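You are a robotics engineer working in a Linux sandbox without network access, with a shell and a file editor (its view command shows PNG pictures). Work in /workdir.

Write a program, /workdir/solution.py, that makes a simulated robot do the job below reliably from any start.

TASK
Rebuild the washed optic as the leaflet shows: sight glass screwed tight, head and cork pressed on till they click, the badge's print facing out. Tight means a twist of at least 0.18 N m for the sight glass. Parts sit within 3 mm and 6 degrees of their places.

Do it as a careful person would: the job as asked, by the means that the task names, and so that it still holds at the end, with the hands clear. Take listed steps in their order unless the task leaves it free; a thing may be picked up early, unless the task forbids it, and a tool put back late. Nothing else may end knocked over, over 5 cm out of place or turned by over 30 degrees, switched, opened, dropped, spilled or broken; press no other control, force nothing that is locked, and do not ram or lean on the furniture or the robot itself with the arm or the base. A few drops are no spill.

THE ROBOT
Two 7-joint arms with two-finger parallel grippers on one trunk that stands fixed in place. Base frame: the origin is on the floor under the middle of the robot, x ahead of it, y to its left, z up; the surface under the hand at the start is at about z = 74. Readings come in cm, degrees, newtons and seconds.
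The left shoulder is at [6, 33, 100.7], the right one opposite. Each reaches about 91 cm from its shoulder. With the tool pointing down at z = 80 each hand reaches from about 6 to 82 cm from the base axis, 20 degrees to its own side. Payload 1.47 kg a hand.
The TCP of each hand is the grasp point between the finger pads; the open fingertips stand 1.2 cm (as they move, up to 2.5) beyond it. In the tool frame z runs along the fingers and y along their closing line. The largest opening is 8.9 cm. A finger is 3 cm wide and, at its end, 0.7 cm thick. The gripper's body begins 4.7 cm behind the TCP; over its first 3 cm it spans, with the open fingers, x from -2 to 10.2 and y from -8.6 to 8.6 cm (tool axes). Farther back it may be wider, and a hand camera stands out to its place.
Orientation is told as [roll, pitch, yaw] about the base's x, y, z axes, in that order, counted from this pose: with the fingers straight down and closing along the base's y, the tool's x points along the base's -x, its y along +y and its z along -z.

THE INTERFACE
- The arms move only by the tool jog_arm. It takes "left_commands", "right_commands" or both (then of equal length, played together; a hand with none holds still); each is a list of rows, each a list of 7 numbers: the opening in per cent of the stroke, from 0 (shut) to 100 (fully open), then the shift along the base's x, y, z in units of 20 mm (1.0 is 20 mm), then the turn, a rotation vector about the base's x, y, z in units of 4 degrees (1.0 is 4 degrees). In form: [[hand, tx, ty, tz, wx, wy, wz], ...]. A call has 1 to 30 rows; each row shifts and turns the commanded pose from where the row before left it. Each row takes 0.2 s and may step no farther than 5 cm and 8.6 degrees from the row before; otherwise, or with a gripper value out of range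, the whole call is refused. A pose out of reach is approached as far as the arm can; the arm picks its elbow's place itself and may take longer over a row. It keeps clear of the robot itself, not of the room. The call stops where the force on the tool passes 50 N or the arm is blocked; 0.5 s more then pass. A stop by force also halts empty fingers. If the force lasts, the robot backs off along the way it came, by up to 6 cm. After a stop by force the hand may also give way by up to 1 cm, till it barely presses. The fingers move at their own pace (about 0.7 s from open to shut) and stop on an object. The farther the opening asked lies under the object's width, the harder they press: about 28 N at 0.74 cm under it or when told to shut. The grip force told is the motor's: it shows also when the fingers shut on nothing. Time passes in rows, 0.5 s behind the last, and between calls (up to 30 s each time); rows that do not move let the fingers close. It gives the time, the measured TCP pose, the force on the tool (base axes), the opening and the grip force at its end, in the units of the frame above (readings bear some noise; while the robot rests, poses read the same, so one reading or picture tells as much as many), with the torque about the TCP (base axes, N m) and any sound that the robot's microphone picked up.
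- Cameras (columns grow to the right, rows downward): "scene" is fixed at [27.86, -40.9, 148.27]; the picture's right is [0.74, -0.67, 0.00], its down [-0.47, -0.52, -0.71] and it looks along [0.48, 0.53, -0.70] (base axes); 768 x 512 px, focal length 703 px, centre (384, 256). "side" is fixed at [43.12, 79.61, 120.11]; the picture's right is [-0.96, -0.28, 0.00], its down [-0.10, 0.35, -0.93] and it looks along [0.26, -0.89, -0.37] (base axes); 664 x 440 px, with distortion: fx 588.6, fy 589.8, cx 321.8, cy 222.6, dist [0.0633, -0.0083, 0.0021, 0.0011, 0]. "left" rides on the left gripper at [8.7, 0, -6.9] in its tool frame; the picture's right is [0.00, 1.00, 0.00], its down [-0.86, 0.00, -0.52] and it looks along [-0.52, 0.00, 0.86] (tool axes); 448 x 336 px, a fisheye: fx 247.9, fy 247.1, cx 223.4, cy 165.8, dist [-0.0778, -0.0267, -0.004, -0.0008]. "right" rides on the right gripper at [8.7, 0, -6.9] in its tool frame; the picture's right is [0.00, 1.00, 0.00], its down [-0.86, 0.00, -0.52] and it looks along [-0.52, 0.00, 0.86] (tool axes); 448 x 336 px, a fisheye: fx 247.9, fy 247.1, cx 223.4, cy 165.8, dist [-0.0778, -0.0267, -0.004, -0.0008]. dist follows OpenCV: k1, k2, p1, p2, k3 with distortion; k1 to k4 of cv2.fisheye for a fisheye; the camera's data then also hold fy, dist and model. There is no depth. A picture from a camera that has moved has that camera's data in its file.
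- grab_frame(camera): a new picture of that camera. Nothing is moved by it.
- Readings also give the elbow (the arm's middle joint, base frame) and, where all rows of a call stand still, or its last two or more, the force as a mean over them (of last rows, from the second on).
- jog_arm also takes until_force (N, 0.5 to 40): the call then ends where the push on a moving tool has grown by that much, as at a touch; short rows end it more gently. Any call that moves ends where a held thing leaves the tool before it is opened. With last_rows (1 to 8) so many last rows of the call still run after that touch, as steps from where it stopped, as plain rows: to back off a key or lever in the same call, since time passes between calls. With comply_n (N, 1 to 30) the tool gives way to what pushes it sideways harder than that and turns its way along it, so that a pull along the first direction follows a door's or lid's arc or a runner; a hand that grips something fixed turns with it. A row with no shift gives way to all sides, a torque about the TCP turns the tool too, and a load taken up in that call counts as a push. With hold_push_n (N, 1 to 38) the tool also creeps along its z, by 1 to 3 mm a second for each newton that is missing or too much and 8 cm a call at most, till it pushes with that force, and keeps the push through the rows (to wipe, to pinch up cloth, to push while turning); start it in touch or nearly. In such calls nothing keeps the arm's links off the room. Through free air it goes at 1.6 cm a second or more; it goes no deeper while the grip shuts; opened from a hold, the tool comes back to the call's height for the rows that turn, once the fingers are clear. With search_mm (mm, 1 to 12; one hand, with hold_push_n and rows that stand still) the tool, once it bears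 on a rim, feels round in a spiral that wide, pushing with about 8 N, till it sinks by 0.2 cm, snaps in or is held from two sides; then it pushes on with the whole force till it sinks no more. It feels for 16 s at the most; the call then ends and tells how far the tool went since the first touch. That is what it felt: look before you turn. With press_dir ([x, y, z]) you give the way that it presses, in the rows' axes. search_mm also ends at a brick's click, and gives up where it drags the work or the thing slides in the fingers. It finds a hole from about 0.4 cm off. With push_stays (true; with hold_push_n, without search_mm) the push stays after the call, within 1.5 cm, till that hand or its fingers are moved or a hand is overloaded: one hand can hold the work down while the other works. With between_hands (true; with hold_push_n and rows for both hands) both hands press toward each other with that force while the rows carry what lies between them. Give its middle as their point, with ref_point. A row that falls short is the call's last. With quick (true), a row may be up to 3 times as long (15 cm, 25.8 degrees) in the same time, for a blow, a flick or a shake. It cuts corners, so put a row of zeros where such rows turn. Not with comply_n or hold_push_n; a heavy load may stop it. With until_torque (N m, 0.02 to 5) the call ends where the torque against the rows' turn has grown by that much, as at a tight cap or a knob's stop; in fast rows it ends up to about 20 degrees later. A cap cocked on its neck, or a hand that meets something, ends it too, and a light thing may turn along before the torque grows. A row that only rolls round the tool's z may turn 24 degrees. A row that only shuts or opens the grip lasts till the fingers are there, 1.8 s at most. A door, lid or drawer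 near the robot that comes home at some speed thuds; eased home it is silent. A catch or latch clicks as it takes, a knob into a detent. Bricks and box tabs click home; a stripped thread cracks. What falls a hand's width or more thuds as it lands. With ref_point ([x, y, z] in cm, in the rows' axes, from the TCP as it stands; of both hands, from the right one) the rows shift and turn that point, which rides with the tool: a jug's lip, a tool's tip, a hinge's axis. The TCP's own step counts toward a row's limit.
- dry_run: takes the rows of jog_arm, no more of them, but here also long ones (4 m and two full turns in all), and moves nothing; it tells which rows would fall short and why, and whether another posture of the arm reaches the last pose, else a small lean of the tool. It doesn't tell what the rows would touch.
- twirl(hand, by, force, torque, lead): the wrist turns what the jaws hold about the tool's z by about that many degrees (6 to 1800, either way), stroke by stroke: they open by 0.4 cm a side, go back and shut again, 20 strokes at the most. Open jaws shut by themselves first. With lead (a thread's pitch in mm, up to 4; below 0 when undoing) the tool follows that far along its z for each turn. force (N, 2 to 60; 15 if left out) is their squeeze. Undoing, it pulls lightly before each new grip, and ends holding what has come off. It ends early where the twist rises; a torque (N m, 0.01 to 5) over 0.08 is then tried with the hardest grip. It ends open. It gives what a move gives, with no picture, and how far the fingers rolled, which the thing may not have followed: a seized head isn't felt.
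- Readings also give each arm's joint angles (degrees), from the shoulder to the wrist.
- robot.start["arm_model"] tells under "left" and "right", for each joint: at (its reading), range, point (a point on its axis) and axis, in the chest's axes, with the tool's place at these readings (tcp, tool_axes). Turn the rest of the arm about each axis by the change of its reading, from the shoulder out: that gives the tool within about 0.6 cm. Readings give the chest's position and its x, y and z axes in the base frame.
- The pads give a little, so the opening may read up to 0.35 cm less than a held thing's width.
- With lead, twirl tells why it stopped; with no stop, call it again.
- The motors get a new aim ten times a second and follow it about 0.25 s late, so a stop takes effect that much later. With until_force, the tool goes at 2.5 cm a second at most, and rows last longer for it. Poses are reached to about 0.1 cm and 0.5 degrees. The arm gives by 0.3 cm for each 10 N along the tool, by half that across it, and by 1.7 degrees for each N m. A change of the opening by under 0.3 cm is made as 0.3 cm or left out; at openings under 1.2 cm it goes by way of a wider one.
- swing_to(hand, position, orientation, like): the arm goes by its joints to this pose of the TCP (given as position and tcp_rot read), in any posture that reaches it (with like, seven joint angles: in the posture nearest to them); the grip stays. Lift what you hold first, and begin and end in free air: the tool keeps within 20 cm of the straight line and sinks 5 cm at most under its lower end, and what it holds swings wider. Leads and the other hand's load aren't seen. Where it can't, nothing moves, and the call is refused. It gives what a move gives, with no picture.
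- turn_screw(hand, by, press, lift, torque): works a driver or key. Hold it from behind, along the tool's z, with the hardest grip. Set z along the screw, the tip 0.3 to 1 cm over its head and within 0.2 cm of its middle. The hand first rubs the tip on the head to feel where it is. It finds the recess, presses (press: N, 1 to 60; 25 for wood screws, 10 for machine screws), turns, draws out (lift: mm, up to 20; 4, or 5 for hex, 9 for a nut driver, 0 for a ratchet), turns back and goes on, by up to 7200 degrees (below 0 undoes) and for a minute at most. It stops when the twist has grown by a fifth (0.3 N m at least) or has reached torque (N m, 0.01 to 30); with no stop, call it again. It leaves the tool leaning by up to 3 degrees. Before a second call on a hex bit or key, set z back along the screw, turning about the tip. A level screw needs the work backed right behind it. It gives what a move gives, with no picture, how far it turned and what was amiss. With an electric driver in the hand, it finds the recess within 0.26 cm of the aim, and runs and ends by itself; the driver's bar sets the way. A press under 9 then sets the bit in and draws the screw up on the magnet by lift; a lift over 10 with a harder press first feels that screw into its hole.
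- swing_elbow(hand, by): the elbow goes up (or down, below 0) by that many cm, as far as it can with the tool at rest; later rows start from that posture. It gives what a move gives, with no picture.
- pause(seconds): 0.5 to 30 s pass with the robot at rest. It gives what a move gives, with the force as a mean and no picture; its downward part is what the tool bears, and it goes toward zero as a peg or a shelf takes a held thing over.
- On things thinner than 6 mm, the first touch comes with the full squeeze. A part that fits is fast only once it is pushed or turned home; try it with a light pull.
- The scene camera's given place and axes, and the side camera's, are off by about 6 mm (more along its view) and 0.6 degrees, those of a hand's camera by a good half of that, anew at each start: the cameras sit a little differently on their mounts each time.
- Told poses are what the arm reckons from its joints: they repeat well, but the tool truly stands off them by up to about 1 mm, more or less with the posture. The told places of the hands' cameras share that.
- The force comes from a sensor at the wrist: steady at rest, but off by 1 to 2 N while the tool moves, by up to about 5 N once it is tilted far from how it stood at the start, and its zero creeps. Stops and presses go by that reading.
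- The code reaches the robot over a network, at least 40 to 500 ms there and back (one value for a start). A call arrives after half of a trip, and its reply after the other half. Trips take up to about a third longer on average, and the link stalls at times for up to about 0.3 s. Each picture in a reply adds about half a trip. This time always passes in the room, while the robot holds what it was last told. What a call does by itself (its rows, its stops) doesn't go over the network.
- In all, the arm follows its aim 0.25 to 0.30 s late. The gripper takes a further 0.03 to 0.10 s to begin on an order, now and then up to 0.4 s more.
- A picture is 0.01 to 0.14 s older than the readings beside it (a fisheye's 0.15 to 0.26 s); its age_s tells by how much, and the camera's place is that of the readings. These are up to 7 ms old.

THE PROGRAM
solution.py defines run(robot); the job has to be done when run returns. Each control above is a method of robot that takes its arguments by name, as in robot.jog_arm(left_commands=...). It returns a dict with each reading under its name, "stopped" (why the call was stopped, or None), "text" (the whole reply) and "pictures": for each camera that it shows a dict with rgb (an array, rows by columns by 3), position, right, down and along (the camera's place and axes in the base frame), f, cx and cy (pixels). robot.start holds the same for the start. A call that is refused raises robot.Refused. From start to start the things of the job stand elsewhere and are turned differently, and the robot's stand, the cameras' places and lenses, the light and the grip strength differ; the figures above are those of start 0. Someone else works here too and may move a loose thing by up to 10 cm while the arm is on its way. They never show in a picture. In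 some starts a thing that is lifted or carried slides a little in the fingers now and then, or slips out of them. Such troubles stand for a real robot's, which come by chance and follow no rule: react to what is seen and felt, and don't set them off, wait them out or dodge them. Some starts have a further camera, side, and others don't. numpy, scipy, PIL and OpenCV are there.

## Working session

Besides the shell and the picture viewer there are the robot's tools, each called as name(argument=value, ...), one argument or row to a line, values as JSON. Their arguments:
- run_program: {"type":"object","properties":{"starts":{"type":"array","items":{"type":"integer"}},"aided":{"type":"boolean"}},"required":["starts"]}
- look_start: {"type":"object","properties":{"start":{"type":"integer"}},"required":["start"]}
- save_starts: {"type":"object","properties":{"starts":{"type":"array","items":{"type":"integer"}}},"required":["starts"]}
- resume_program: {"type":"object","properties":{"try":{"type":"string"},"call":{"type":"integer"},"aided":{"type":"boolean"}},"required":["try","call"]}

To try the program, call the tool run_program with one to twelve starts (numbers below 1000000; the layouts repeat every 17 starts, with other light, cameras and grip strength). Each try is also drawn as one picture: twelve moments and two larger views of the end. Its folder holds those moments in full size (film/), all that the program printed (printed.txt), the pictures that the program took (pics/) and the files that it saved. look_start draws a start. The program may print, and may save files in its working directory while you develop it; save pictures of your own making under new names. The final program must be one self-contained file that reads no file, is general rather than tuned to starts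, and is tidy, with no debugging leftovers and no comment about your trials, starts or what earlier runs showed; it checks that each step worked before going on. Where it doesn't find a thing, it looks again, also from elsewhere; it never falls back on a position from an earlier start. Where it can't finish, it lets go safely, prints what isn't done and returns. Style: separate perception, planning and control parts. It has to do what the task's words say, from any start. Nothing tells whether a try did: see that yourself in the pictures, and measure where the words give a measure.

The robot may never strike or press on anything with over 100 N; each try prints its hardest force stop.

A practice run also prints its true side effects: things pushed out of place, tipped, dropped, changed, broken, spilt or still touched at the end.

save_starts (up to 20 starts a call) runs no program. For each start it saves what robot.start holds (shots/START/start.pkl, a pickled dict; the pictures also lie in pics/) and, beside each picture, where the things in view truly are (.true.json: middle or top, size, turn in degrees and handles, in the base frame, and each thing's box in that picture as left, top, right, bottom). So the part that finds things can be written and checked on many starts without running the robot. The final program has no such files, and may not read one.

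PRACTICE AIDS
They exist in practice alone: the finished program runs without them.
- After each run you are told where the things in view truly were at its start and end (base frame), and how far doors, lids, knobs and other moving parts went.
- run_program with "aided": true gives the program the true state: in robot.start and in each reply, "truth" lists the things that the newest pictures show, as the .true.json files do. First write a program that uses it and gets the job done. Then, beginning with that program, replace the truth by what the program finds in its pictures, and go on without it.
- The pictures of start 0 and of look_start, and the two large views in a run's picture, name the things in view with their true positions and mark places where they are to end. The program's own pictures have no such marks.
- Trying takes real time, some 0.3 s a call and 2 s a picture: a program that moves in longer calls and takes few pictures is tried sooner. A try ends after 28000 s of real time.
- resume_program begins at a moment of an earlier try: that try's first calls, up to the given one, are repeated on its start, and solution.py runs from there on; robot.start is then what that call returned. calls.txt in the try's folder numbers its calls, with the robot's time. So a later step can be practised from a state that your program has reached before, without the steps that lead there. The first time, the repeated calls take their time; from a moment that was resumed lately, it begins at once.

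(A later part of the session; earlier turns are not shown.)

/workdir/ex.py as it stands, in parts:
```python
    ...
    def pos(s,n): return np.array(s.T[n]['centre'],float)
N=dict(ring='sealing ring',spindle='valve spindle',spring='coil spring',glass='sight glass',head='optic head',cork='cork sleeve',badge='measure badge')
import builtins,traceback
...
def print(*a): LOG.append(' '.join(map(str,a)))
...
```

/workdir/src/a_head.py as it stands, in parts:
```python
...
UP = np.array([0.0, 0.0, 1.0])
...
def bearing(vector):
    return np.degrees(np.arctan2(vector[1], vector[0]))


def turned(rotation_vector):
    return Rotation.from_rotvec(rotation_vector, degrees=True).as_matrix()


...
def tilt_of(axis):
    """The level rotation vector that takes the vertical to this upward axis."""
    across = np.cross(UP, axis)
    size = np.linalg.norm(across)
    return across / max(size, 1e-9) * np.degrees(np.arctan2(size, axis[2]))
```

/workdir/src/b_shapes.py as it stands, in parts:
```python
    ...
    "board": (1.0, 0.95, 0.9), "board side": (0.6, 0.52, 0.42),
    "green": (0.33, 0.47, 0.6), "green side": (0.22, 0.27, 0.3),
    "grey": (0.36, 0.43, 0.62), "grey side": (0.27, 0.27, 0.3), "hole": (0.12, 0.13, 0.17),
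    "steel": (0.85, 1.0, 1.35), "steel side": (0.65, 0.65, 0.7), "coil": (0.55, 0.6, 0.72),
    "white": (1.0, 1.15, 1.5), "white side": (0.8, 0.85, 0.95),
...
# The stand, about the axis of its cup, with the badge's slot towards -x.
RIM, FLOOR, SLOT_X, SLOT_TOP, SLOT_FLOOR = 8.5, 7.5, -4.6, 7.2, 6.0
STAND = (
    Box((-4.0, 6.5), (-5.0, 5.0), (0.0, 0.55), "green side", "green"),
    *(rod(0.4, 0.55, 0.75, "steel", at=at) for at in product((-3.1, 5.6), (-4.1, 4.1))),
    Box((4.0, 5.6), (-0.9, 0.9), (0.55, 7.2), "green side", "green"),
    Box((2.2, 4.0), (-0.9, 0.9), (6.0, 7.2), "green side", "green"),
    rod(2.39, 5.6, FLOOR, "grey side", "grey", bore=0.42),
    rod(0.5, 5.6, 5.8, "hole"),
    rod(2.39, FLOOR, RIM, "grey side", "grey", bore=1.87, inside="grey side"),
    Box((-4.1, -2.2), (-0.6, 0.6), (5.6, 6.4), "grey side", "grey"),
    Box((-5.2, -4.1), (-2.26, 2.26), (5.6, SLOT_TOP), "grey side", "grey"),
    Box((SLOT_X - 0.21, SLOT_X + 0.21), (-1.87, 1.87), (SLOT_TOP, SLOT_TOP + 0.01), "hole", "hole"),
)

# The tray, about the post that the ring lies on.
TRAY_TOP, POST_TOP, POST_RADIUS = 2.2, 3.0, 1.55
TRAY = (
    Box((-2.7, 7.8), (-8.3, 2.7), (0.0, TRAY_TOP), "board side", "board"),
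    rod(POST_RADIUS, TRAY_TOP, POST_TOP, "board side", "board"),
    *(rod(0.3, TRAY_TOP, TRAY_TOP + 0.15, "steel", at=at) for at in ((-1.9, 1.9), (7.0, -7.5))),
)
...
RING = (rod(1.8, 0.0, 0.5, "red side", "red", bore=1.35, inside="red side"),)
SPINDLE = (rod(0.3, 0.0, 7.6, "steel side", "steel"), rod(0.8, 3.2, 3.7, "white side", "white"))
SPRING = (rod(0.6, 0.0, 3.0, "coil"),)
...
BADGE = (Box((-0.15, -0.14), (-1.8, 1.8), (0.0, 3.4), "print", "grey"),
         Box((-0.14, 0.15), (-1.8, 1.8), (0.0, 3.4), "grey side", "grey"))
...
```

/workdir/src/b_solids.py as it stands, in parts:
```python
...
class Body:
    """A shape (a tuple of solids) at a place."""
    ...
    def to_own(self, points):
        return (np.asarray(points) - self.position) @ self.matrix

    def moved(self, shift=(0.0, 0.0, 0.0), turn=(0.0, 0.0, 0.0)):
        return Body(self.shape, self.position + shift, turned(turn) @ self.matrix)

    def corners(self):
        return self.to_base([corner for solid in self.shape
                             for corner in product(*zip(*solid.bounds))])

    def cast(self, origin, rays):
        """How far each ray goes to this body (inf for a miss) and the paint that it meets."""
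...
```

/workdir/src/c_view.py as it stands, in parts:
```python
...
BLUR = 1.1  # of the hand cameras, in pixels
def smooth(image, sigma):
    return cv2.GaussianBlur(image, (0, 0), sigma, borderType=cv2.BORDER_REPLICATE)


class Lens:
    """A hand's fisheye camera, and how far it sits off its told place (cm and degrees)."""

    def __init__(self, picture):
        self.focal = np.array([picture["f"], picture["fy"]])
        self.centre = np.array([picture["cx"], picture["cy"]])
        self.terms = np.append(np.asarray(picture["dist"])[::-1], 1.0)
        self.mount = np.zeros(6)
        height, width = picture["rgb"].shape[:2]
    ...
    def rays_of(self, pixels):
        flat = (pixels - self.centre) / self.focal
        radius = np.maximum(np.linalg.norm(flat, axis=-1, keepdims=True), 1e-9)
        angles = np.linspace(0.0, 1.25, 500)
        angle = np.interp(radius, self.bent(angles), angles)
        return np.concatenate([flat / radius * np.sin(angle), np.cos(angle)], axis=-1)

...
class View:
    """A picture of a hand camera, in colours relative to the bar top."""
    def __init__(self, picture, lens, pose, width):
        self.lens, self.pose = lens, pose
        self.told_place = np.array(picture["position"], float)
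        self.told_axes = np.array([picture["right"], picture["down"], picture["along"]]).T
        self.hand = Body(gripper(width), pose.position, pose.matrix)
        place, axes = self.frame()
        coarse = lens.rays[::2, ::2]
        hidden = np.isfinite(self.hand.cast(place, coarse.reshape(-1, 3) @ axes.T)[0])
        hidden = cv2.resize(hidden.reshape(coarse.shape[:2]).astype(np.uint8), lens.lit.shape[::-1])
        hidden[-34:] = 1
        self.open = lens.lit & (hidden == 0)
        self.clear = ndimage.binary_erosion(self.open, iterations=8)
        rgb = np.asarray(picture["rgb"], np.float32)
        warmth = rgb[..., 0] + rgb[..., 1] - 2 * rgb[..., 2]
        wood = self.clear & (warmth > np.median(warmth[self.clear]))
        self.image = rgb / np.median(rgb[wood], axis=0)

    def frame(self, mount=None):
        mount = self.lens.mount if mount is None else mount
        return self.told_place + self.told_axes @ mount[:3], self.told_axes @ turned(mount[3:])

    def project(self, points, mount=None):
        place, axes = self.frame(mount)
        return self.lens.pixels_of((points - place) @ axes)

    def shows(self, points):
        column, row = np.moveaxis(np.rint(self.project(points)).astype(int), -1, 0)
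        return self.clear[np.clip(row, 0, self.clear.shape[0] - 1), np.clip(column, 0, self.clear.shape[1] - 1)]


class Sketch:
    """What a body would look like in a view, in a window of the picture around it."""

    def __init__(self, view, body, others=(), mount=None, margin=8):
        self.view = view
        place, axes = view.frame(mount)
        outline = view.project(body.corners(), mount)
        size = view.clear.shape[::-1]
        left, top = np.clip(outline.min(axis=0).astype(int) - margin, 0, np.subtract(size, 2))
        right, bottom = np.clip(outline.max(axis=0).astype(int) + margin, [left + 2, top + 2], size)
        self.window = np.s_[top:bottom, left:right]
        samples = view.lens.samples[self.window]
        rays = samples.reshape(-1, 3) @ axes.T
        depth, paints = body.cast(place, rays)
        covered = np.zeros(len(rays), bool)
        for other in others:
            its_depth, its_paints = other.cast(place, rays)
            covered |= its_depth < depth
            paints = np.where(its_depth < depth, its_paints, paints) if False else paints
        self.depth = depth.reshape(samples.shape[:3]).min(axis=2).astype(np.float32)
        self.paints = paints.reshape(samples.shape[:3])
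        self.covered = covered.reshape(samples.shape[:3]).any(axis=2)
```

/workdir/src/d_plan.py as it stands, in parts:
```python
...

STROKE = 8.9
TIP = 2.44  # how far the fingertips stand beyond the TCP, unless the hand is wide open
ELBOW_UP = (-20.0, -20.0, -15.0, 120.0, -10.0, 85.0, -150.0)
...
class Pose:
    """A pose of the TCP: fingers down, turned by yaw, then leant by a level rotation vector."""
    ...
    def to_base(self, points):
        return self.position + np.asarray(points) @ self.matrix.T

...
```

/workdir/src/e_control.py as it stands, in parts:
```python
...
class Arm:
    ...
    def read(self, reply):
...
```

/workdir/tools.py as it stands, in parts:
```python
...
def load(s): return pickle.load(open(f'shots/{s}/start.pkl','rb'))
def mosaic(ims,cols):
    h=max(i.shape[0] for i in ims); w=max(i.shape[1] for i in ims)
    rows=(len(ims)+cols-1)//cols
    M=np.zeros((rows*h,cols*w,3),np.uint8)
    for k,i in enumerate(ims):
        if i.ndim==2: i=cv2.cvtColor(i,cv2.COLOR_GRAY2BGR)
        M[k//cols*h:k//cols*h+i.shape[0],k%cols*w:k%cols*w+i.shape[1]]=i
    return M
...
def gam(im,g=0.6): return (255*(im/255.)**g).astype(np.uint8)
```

```bash
cd /workdir && python - <<'EOF'
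t=open('src/c_view.py').read()
t=t[:t.index('class Sketch')]
t=t.replace("""        self.image = rgb / np.median(rgb[wood], axis=0)
""","""        self.image = rgb / np.median(rgb[wood], axis=0)
        self.tones = tones_of(self.image)
""").replace('''class Lens:''','''def tones_of(colours):
    """Colours on a scale on which a shadow shifts all of them alike."""
    return np.log(colours + np.float32(0.1))


class Lens:''')
t+='''class Sketch:
    """What a body would look like in a view, within a window of the picture around it."""

    def __init__(self, view, body, hiders=(), ground="bar", mount=None):
        self.view = view
        place, axes = view.frame(mount)
        outline = view.project(body.corners(), mount)
        size = view.open.shape[::-1]
        left, top = np.clip(outline.min(axis=0).astype(int) - 7, 0, np.subtract(size, 2))
        right, bottom = np.clip(outline.max(axis=0).astype(int) + 8, [left + 2, top + 2], size)
        self.window = np.s_[top:bottom, left:right]
        samples = view.lens.samples[self.window]
        depth, paints = body.cast(place, samples.reshape(-1, 3) @ axes.T)
        paints = np.where(np.isfinite(depth), paints, -1).reshape(samples.shape[:3])
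        used = np.unique(paints)
        self.cover = np.stack([(paints == paint).mean(axis=2, dtype=np.float32) for paint in used])
        self.colours = COLOURS[np.where(used < 0, PAINT_NUMBER[ground], used)]
        depth = np.minimum(depth, 1e3).reshape(paints.shape).min(axis=2).astype(np.float32)
        self.near = cv2.erode(depth, cv2.getStructuringElement(cv2.MORPH_ELLIPSE, (9, 9))) < 1e3
        depth = np.minimum(cv2.erode(depth, np.ones((5, 5))), np.where(
            depth < 1e3, depth, cv2.erode(depth, np.ones((9, 9)))))
        rays = view.lens.rays[self.window] @ axes.T
        self.points = body.to_own(place + rays * depth[..., None])
        self.valid = view.open[self.window].copy()
        for hider in hiders:
            self.valid[self.near] &= hider.cast(place, rays[self.near])[0] > depth[self.near]
        self.valid = ndimage.binary_erosion(self.valid, border_value=1)

    def template(self):
        return tones_of(smooth(np.einsum("khw,kc->hwc", self.cover, self.colours), BLUR))

    def likeness(self):
        """How well the picture shows this body here: 1 at best, about 0 for anything else."""
        used = self.near & self.valid
        if used.sum() < max(20, 0.3 * self.near.sum()):
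            return np.nan
        drawn, seen = (tones[used] - tones[used].mean()
                       for tones in (self.template(), self.view.tones[self.window]))
        return float(2 * np.sum(drawn * seen) / (np.sum(drawn ** 2) + np.sum(seen ** 2)))

    def likeness_map(self, reach):
        """The likeness for every shift of the body by up to this many pixels."""
        rows, columns = self.window
        around = np.s_[rows.start:rows.stop + 2 * reach, columns.start:columns.stop + 2 * reach]
        seen = np.pad(self.view.tones, ((reach, reach), (reach, reach), (0, 0)), mode="edge")[around]
        used = np.repeat((self.near & self.valid)[..., None], 3, axis=2).astype(np.float32)
        drawn = self.template()
        drawn = (drawn - np.sum(drawn * used) / used.sum()) * used
        total = lambda image, kernel: cv2.matchTemplate(image, kernel, cv2.TM_CCORR)
        spread = total(seen * seen, used) - total(seen, used) ** 2 / used.sum()
        return 2 * total(seen, drawn) / (spread + np.sum(drawn ** 2) + 1e-6)

    def misfit(self, blur):
        """Near the body: its points, the drawing's gradient and what the picture has more."""
        image = self.view.image[self.window]
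        image = smooth(image, blur) if blur else image
        cover = np.stack([smooth(layer, np.hypot(BLUR, blur)) for layer in self.cover])[..., None]
        colours = self.colours[:, None, None, :] * np.ones_like(cover)
        valid = self.valid[..., None].astype(np.float32)
        for width in (41, 17, 11, 11):
            rest = np.concatenate([image - np.sum(cover * colours, axis=0), np.ones_like(valid)], axis=2)
            for share, colour in zip(cover, colours):
                local = cv2.blur(cv2.blur(rest * share * valid, (width, width)), (5, 5))
                colour += local[..., :3] / (local[..., 3:] + 0.01)
        drawn = np.sum(cover * colours, axis=0)
        gradient = np.stack([np.sum(np.gradient(cover, axis=axis) * colours, axis=0) for axis in (2, 1)], axis=-1)
        scale = 1.0 / (0.2 + drawn.mean(axis=2, keepdims=True).clip(0.0))
        used = self.near & self.valid
        return self.points[used], (gradient * scale[..., None])[used], ((image - drawn) * scale)[used]


def refine(views, build, spread, hiders=(), ground="bar", blurs=(2.5, 1.2, 0.0)):
    """Find the values, near zero by about spread, for which build(values) fits the views best.

    build gives the body and the camera's mount, or None for the mount as it is known.
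    """
    spread = np.asarray(spread, float)
    values = np.zeros(len(spread))
    for blur in blurs:
        for _ in range(5):
            normal, pull = np.diag(spread ** -2), -values * spread ** -2
            body, mount = build(values)
            nudged = [build(values + nudge) for nudge in np.diag(0.01 * spread)]
            flows = []
            for view in views:
                sketch = Sketch(view, body, hiders, ground, mount)
                if not np.any(sketch.near & sketch.valid):
                    continue
                points, gradient, rest = sketch.misfit(blur)
                pixels = view.project(body.to_base(points), mount)
                flow = np.stack([view.project(other.to_base(points), its_mount) - pixels
                                 for other, its_mount in nudged], axis=-1) / (0.01 * spread)
                slopes = -gradient @ flow
                weights = 12.0 / (1.0 + np.mean(rest ** 2, axis=1) / 0.12 ** 2)
                normal += np.einsum("p,pck,pcl->kl", weights, slopes, slopes, optimize=True)
                pull += np.einsum("p,pck,pc->k", weights, slopes, rest, optimize=True)
                flows.append(flow)
            step = 1.3 * np.linalg.solve(normal, pull)
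            travel = max([np.sqrt(np.mean((flow @ step) ** 2)) for flow in flows], default=0.0)
            values = values + step * min(1.0, (1.0 + blur) / max(travel, 1e-9))
            if travel < 0.04 + 0.1 * blur:
                break
    return values


def likeness(views, body, hiders=(), ground="bar"):
    """The body's mean likeness in the views that show it, or 0."""
    scores = np.array([Sketch(view, body, hiders, ground).likeness() for view in views])
    return float(np.nanmean(scores)) if np.isfinite(scores).any() else 0.0


def scan(views, body, half, hiders=(), ground="bar", tile=6.0):
    """The best level shifts of a body, by up to half in x and y, as (likeness, body), best first."""
    cell = 0.15
    count = int(round(min(tile, 2 * min(half)) / cell))
    tiles = np.ceil(2 * np.asarray(half) / cell / count - 0.01).astype(int)
    shifts = np.stack(np.meshgrid(*((np.arange(n * count) - (n * count - 1) / 2) * cell for n in tiles),
                                  [0.0], indexing="ij"), axis=-1)[:, :, 0]
    middle = body.corners().mean(axis=0)
    scores = np.full((len(views), *shifts.shape[:2]), np.nan, np.float32)
    for view, score in zip(views, scores):
        shown = view.shows(middle + shifts)
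        for i, j in product(*map(range, tiles)):
            part = np.s_[i * count:(i + 1) * count, j * count:(j + 1) * count]
            if shown[part].mean() < 0.1:
                continue
            options = shifts[part][shown[part]]
            anchor = options[np.argmin(np.linalg.norm(options - options.mean(axis=0), axis=1))]
            sketch = Sketch(view, body.moved(anchor), hiders, ground)
            if np.isnan(sketch.likeness()):
                continue
            flow = view.project(middle + options) - view.project(middle + anchor)
            reach = int(np.abs(flow).max()) + 2
            score[part][shown[part]] = ndimage.map_coordinates(
                sketch.likeness_map(reach), flow.T[::-1] + reach, order=1)
    mean = np.nansum(scores, axis=0) / (np.isfinite(scores).sum(axis=0) + 0.25 * (len(views) > 1) + 1e-6)
    peaks = np.argwhere((mean == ndimage.maximum_filter(mean, size=11)) & (mean > 0.05))
    found = [(float(mean[i, j]), body.moved(shifts[i, j])) for i, j in peaks]
    return sorted(found, key=lambda pair: -pair[0])

'''
open('src/c_view.py','w').write(t)
t=open('src/d_plan.py').read().replace("STROKE = 8.9\n","")
open('src/d_plan.py','w').write(t)
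EOF
cat > dev.py <<'EOF'
import pickle,glob,os,time,sys
src=''.join(open(f).read() for f in sorted(glob.glob('/workdir/src/[a-e]_*.py'),key=lambda f:f.replace('b_solids','b_a')))
exec(compile(src,'core','exec'))
from tools import mosaic,lab,gam
np.set_printoptions(precision=2,suppress=True,linewidth=170)
NM=dict(ring='sealing ring',spindle='valve spindle',spring='coil spring',glass='sight glass',head='optic head',cork='cork sleeve',badge='measure badge')
class Run:
    def __init__(s,d):
        s.d=d;s.files=sorted(glob.glob(d+'/l[0-9]*.pkl'));s.lens={};s.start=int(d.split('start')[1]);s.cache={}
        s.T={}
        import json
        for f in glob.glob(f'/workdir/shots/{s.start%17}/pics/*.true.json'):
            for t in json.load(open(f))['things']:s.T[t['name']]=t
        sp=s.T['coil spring']['centre'];s.C=np.array([sp[0]-2.2,sp[1]-12,74.]);s.post=np.array([sp[0],sp[1]+5.8,74.])
    def views(s,*tags,cam=None):
        out=[]
        for f in s.files:
            if not any(f.endswith('_'+t+'.pkl') for t in tags):continue
            if f not in s.cache:
                r=pickle.load(open(f,'rb'))
                if r['cam'] not in('left','right'):continue
                if r['cam'] not in s.lens:s.lens[r['cam']]=Lens(r['pic'])
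                M=r['R']@np.diag([-1.,1,-1]);tilt=tilt_of(M[:,2])
                v=View(r['pic'],s.lens[r['cam']],Pose(r['p'],bearing((turned(-tilt)@M)[:,0]),tilt),r['w']);v.rgb=r['pic']['rgb'];v.cam=r['cam'];v.w=r['w'];v.tag=r['tag']
                t=r.get('truth') or [];t=t['things'] if isinstance(t,dict) else t;v.truth={x['name']:x for x in t};s.cache[f]=v
            if cam in(None,s.cache[f].cam):out.append(s.cache[f])
        return out
def runs(pat): return [Run(d) for p in pat.split(',') for d in sorted(glob.glob('/workdir/runs/'+p))]
def pair(v,body,k=3,hiders=(),ground='bar'):
    s=Sketch(v,body,hiders,ground);im=v.image[s.window];T=smooth(np.einsum('khw,kc->hwc',s.cover,s.colours),BLUR)
    f=lambda a:gam(cv2.resize(np.clip(a*[190,145,95],0,255).astype(np.uint8)[:,:,::-1],None,fx=k,fy=k,interpolation=cv2.INTER_CUBIC),.7)
    return np.hstack([f(im),f(T*(.5+.5*s.valid[...,None]))])
def outline(v,bodies,box,k=3):
    x0,y0,x1,y1=box;im=gam(cv2.resize(v.rgb[y0:y1,x0:x1,::-1],None,fx=k,fy=k,interpolation=cv2.INTER_CUBIC),.65)
    px=np.stack(np.meshgrid((np.arange((x1-x0)*k)+.5)/k-.5+x0,(np.arange((y1-y0)*k)+.5)/k-.5+y0),-1);c,A=v.frame();r=v.lens.rays_of(px).reshape(-1,3)@A.T
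    D=np.full(len(r),np.inf);P=np.full(len(r),-1)
    for b in bodies:
        d,p=b.cast(c,r);m=d<D;D[m]=d[m];P[m]=p[m]
    P=P.reshape(im.shape[:2]);e=np.zeros(P.shape,bool);e[1:]|=P[1:]!=P[:-1];e[:,1:]|=P[:,1:]!=P[:,:-1]
    e&=(np.add.outer(np.arange(P.shape[0]),2*np.arange(P.shape[1]))%5<2);im[e]=(0,255,0);return im
def calib(R,vs=None,blurs=(3,1.5,0)):
    vs=vs or R.views('stand');b0=Body(STAND,R.C)
    x=refine(vs,lambda x:(b0.moved([x[0],x[1],0],x[2]*UP),x[3:]),[2,2,5,.35,.35,.35,.4,.4,.4],blurs=blurs);vs[0].lens.mount=x[3:];R.stand=b0.moved([x[0],x[1],0],x[2]*UP);return x
EOF
cat > t1.py <<'EOF'
from dev import *
ims=[]
for R in runs('013*,014*,016*'):
    t=time.time();x=calib(R);print(R.start,x,round(time.time()-t,1),round(likeness(R.views('stand'),R.stand),2))
    if R.start==2:
        ims=[outline(v,[R.stand,v.hand],(124,40,324,260),2) for v in R.views('stand')]+[outline(v,[v.hand],(124,116,324,336),2) for v in R.views('spindle_lift','cork_lift','badge_lift','glass_low')]
cv2.imwrite('v/a.png',mosaic(ims,4))
EOF
python t1.py
```

```text
0 [ 0.02  0.06 -0.35 -0.09  0.3  -0.32  0.13  0.    0.06] 2.9 0.7
1 [ 0.03 -0.01  0.2  -0.32  0.02  0.18  0.17  0.39 -0.14] 3.2 0.68
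17 [ 0.09 -0.13  0.16 -0.16 -0.04 -0.14  0.2   0.58 -0.36] 3.0 0.69
2 [ 0.    0.07  0.23 -0.48  0.04 -0.6   0.01  0.35 -0.06] 4.0 0.68
3 [-0.02  0.06 -0.09 -0.14 -0.19  0.24 -0.2   0.31  0.08] 2.4 0.7
4 [ 0.06  0.11  0.83 -0.41  0.18 -0.5  -0.34  0.8  -0.74] 3.3 0.69
6 [ 0.    0.02 -0.84  0.12 -0.34  0.32 -0.15 -0.57  0.88] 3.0 0.7
2 [-0.    0.11  0.14 -0.47  0.05 -0.63  0.12  0.3   0.13] 4.0 0.68
3 [-0.03  0.06 -0.52 -0.08 -0.19  0.24 -0.18  0.07  0.46] 2.5 0.7
4 [ 0.04  0.05 -1.39  0.1   0.09 -0.46 -0.39 -0.79  1.17] 3.0 0.67
7 [-0.03  0.06 -0.16  0.05 -0.06 -0.41  0.25 -0.04  0.14] 2.9 0.73
8 [-0.03 -0.01  0.   -0.23  0.09  0.24 -0.58  0.07  0.25] 3.8 0.66
9 [-0.    0.04 -0.1   0.05 -0.24  0.03  0.16  0.39  0.31] 3.6 0.72
```

View /workdir/v/a.png

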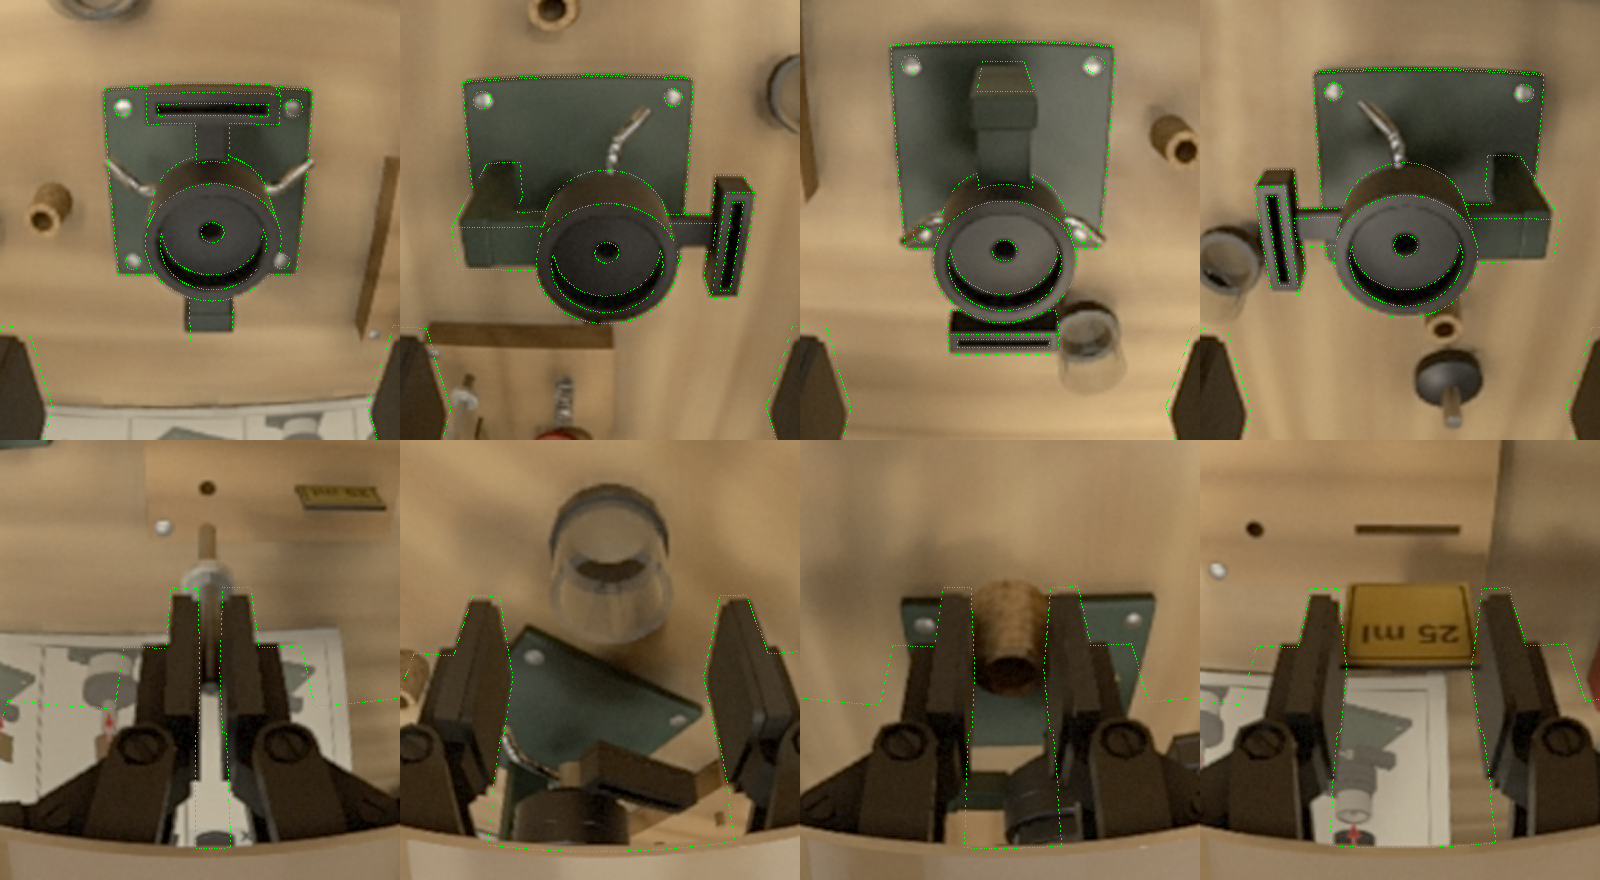

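```bash
cd /workdir && cat >> dev.py <<'EOF'
def resid(v,body,hiders=(),ground='bar'):
    s=Sketch(v,body,hiders,ground);m=s.near&s.valid;out=np.zeros(v.image.shape,np.float32);M=np.zeros(v.open.shape,bool)
    if not m.any():return out,M
    s.near=np.ones_like(m);p,g,r=s.misfit(0);out[s.window][s.valid]=r;M[s.window]=m;return out,M
def fitdims(D,make,cases,free=None,rounds=4,h=.05):
    """cases: (view, place(shape)->body, hiders, ground)"""
    free=free or list(D)
    for it in range(rounds):
        A=np.eye(len(free))*3;b=np.zeros(len(free));cost=0
        for v,place,hid,gr in cases:
            r,M=resid(v,place(make(D)),hid,gr)
            if not M.any():continue
            r=r[M];w=np.repeat(1/(1+(r**2).mean(1)/.12**2),3);r=r.ravel();cost+=np.log1p(r**2/.12**2).sum()
            J=np.stack([(resid(v,place(make(dict(D,**{k:D[k]+h}))),hid,gr)[0][M]-resid(v,place(make(dict(D,**{k:D[k]-h}))),hid,gr)[0][M]).ravel()/(2*h) for k in free],1)
            A+=J.T@(J*w[:,None]);b-=J.T@(r*w)
        st=np.clip(np.linalg.solve(A,b)*1.3,-.15,.15);D=dict(D,**{k:D[k]+s for k,s in zip(free,st)})
    print(round(cost),{k:round(float(v),2) for k,v in D.items()},'last step',np.abs(st).max().round(3));return D
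def paints(cases,shape):
    acc={}
    for v,place,hid,gr in cases:
        b=place(shape);s=Sketch(v,b,hid,gr);m=s.near&s.valid
        if m.sum()<30:continue
        c,A=v.frame();d,p=b.cast(c,v.lens.samples[s.window].reshape(-1,3)@A.T);used=np.unique(np.where(np.isfinite(d),p,-1))
        C=np.stack([smooth(l,BLUR)[m] for l in s.cover],1);x=np.linalg.solve(C.T@C+np.eye(len(used)),C.T@v.image[s.window][m]+s.colours)
        g=x[0].mean() if gr=='bar' else 1
        for u,c in zip(used,x):acc.setdefault(list(PAINTS)[u] if u>=0 else 'GROUND',[]).append(c/g)
    print('   ',{k:np.median(a,0).round(2).tolist() for k,a in acc.items()})
def calall(RS):
    f='/workdir/v/cal.pkl';C=pickle.load(open(f,'rb')) if os.path.exists(f) else {}
    for R in RS:
        vs=R.views('stand')+R.views('survey','tray',cam='left')
        if R.d not in C:C[R.d]=calib(R,vs)
        x=C[R.d];R.lens['left'].mount=x[3:];R.stand=Body(STAND,R.C).moved([x[0],x[1],0],x[2]*UP);R.x=x
    pickle.dump(C,open(f,'wb'))
EOF
cat > t1.py <<'EOF'
from dev import *
RS=runs('013*,014_start1*,014_start6,016*');calall(RS)
for R in RS:print(R.start,R.x)
D=dict(x0=-4.,x1=6.5,py=5.,ph=.55,s0=-3.1,s1=5.6,sy=4.1,sr=.4,p0=4.,p1=5.6,pw=.9,pt=7.2,at=7.1,ro=2.39,ri=1.87,bot=5.6,fl=7.5,rim=8.5,ho=.42,nw=.6,nt=6.4,b0=-5.2,b1=-4.1,by=2.26,bb=5.6,bt=7.2,i0=-4.81,i1=-4.39,iy=1.87)
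def make(D):
    d=type('o',(),D)
    return (Box((d.x0,d.x1),(-d.py,d.py),(0,d.ph),"green side","green"),*(rod(d.sr,d.ph,d.ph+.15,"steel",at=at) for at in product((d.s0,d.s1),(-d.sy,d.sy))),
    Box((d.p0,d.p1),(-d.pw,d.pw),(.55,d.pt),"green side","green"),Box((2.2,d.p0),(-d.pw,d.pw),(6.,d.at),"green side","green"),rod(d.ro,d.bot,d.fl,"grey side","grey",bore=d.ho),rod(.6,d.bot,d.bot+.2,"hole"),
    rod(d.ro,d.fl,d.rim,"grey side","grey",bore=d.ri,inside="hole"),Box((d.b1,-2.2),(-d.nw,d.nw),(5.6,d.nt),"grey side","grey"),Box((d.b0,d.b1),(-d.by,d.by),(d.bb,d.bt),"grey side","grey"),Box((d.i0,d.i1),(-d.iy,d.iy),(d.bt,d.bt+.01),"hole","hole"))
cases=[(v,lambda s,R=R:replace(R.stand,shape=s),(),'bar') for R in RS[::2] for v in R.views('stand')]
D=fitdims(D,make,cases,rounds=3);paints(cases,make(D))
EOF
time python t1.py
```

```text
0 [ 0.01  0.05  0.08 -0.18  0.21 -0.34 -0.18  0.32 -0.37]
1 [ 0.02 -0.02  0.   -0.27  0.02  0.18  0.16  0.24 -0.01]
17 [ 0.06 -0.12 -0.02  0.02 -0.1  -0.26 -0.04  0.01 -0.27]
6 [ 0.    0.01  0.08 -0.02 -0.31  0.36 -0.05 -0.1   0.01]
2 [-0.01  0.08  0.19 -0.45 -0.01 -0.6  -0.1   0.25 -0.01]
3 [-0.04  0.05  0.07 -0.13 -0.27  0.23 -0.43  0.27 -0.1 ]
4 [ 0.03  0.05  0.18 -0.2   0.13 -0.62 -0.4   0.14 -0.19]
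7 [-0.04  0.05 -0.05  0.11 -0.09 -0.4   0.16 -0.19 -0.05]
8 [-0.04 -0.01  0.13 -0.27  0.11  0.2  -0.52  0.21  0.09]
9 [-0.01  0.03  0.01  0.07 -0.27  0.03  0.05  0.35  0.13]
278233 {'x0': -3.98, 'x1': 6.5, 'py': 4.98, 'ph': 0.69, 's0': -3.08, 's1': 5.49, 'sy': 4.03, 'sr': 0.33, 'p0': 4.28, 'p1': 5.4, 'pw': 0.98, 'pt': 6.97, 'at': 6.95, 'ro': 2.4, 'ri': 1.92, 'bot': 6.01, 'fl': 7.47, 'rim': 8.48, 'ho': 0.44, 'nw': 0.56, 'nt': 6.13, 'b0': -5.2, 'b1': -4.06, 'by': 2.24, 'bb': 5.62, 'bt': 7.19, 'i0': -4.83, 'i1': -4.41, 'iy': 1.9} last step 0.114
    {'GROUND': [0.99, 0.99, 1.03], 'green': [0.35, 0.47, 0.59], 'green side': [0.16, 0.2, 0.16], 'grey': [0.33, 0.4, 0.56], 'grey side': [0.26, 0.25, 0.22], 'hole': [0.03, 0.03, 0.03], 'steel': [1.19, 1.48, 2.13]}
real	3m23.562s
user	3m27.471s
sys	0m2.269s
```

```bash
cd /workdir && python - <<'EOF'
t=open('src/b_shapes.py').read()
i=t.index('STAND = (');j=t.index('# The tray')
t=t[:i]+'''STAND = (
    Box((-4.0, 6.5), (-5.0, 5.0), (0.0, 0.65), "green side", "green"),
    *(rod(0.33, 0.65, 0.8, "steel", at=at) for at in product((-3.05, 5.5), (-4.02, 4.02))),
    Box((4.3, 5.4), (-1.0, 1.0), (0.65, 7.0), "green side", "green"),
    Box((2.2, 4.3), (-1.0, 1.0), (6.0, 7.0), "green side", "green"),
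    rod(2.4, 6.0, FLOOR, "grey side", "grey", bore=0.43),
    rod(0.6, 6.0, 6.2, "hole"),
    rod(2.4, FLOOR, RIM, "grey side", "grey", bore=1.91),
    Box((-4.05, -2.2), (-0.56, 0.56), (5.6, 6.1), "grey side", "grey"),
    Box((-5.2, -4.05), (-2.25, 2.25), (5.6, SLOT_TOP), "grey side", "grey"),
    Box((SLOT_X - 0.21, SLOT_X + 0.21), (-1.9, 1.9), (SLOT_TOP, SLOT_TOP + 0.01), "hole", "hole"),
)

'''+t[j:]
t=t.replace('8.5, 7.5, -4.6, 7.2, 6.0','8.5, 7.5, -4.62, 7.2, 6.0')
t=t.replace('"green": (0.33, 0.47, 0.6), "green side": (0.22, 0.27, 0.3),','"green": (0.35, 0.47, 0.59), "green side": (0.16, 0.2, 0.17),')
t=t.replace('"grey": (0.36, 0.43, 0.62), "grey side": (0.27, 0.27, 0.3), "hole": (0.12, 0.13, 0.17),','"grey": (0.33, 0.4, 0.56), "grey side": (0.25, 0.24, 0.22), "hole": (0.05, 0.05, 0.05),')
t=t.replace('"steel": (0.85, 1.0, 1.35)','"steel": (1.0, 1.25, 1.75)')
open('src/b_shapes.py','w').write(t)
EOF
rm v/cal.pkl; cat > t1.py <<'EOF'
from dev import *
RS=runs('013*,014_start1*,014_start6,016*');calall(RS)
for R in RS:print(R.start,R.x)
ims=[]
for R in (RS[5],RS[6]):
  o=R.post+[*R.x[:2],0]
  B=[Body(TRAY,o),Body(RING,o+[0,0,3]),Body(SPRING,o+[0,-5.8,2.2]),Body(SPINDLE,o+[5.8,-5.8,.5]),Body(BADGE,o+[5.8,-.2,.5])]
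  ims+=[outline(v,B,(104,40,344,260),2) for v in R.views('tray')]
cv2.imwrite('v/a.png',mosaic(ims,3))
EOF
time python t1.py
```

```text
0 [ 0.01  0.05  0.07 -0.2   0.21 -0.35 -0.19  0.36 -0.38]
1 [ 0.02 -0.02  0.   -0.27  0.02  0.17  0.14  0.22 -0.02]
17 [ 0.06 -0.13 -0.02  0.03 -0.09 -0.27 -0.04 -0.03 -0.29]
6 [-0.    0.01  0.04 -0.02 -0.32  0.36 -0.08 -0.11  0.03]
2 [-0.01  0.08  0.18 -0.45 -0.   -0.62 -0.1   0.24 -0.03]
3 [-0.04  0.05  0.06 -0.13 -0.27  0.21 -0.46  0.27 -0.11]
4 [ 0.02  0.05  0.21 -0.2   0.11 -0.64 -0.45  0.11 -0.19]
7 [-0.04  0.05 -0.04  0.11 -0.09 -0.42  0.11 -0.18 -0.06]
8 [-0.04 -0.02  0.13 -0.24  0.11  0.19 -0.56  0.14  0.05]
9 [-0.01  0.03  0.06  0.08 -0.3   0.03 -0.02  0.36  0.11]
real	0m53.224s
user	0m51.406s
sys	0m2.330s
```

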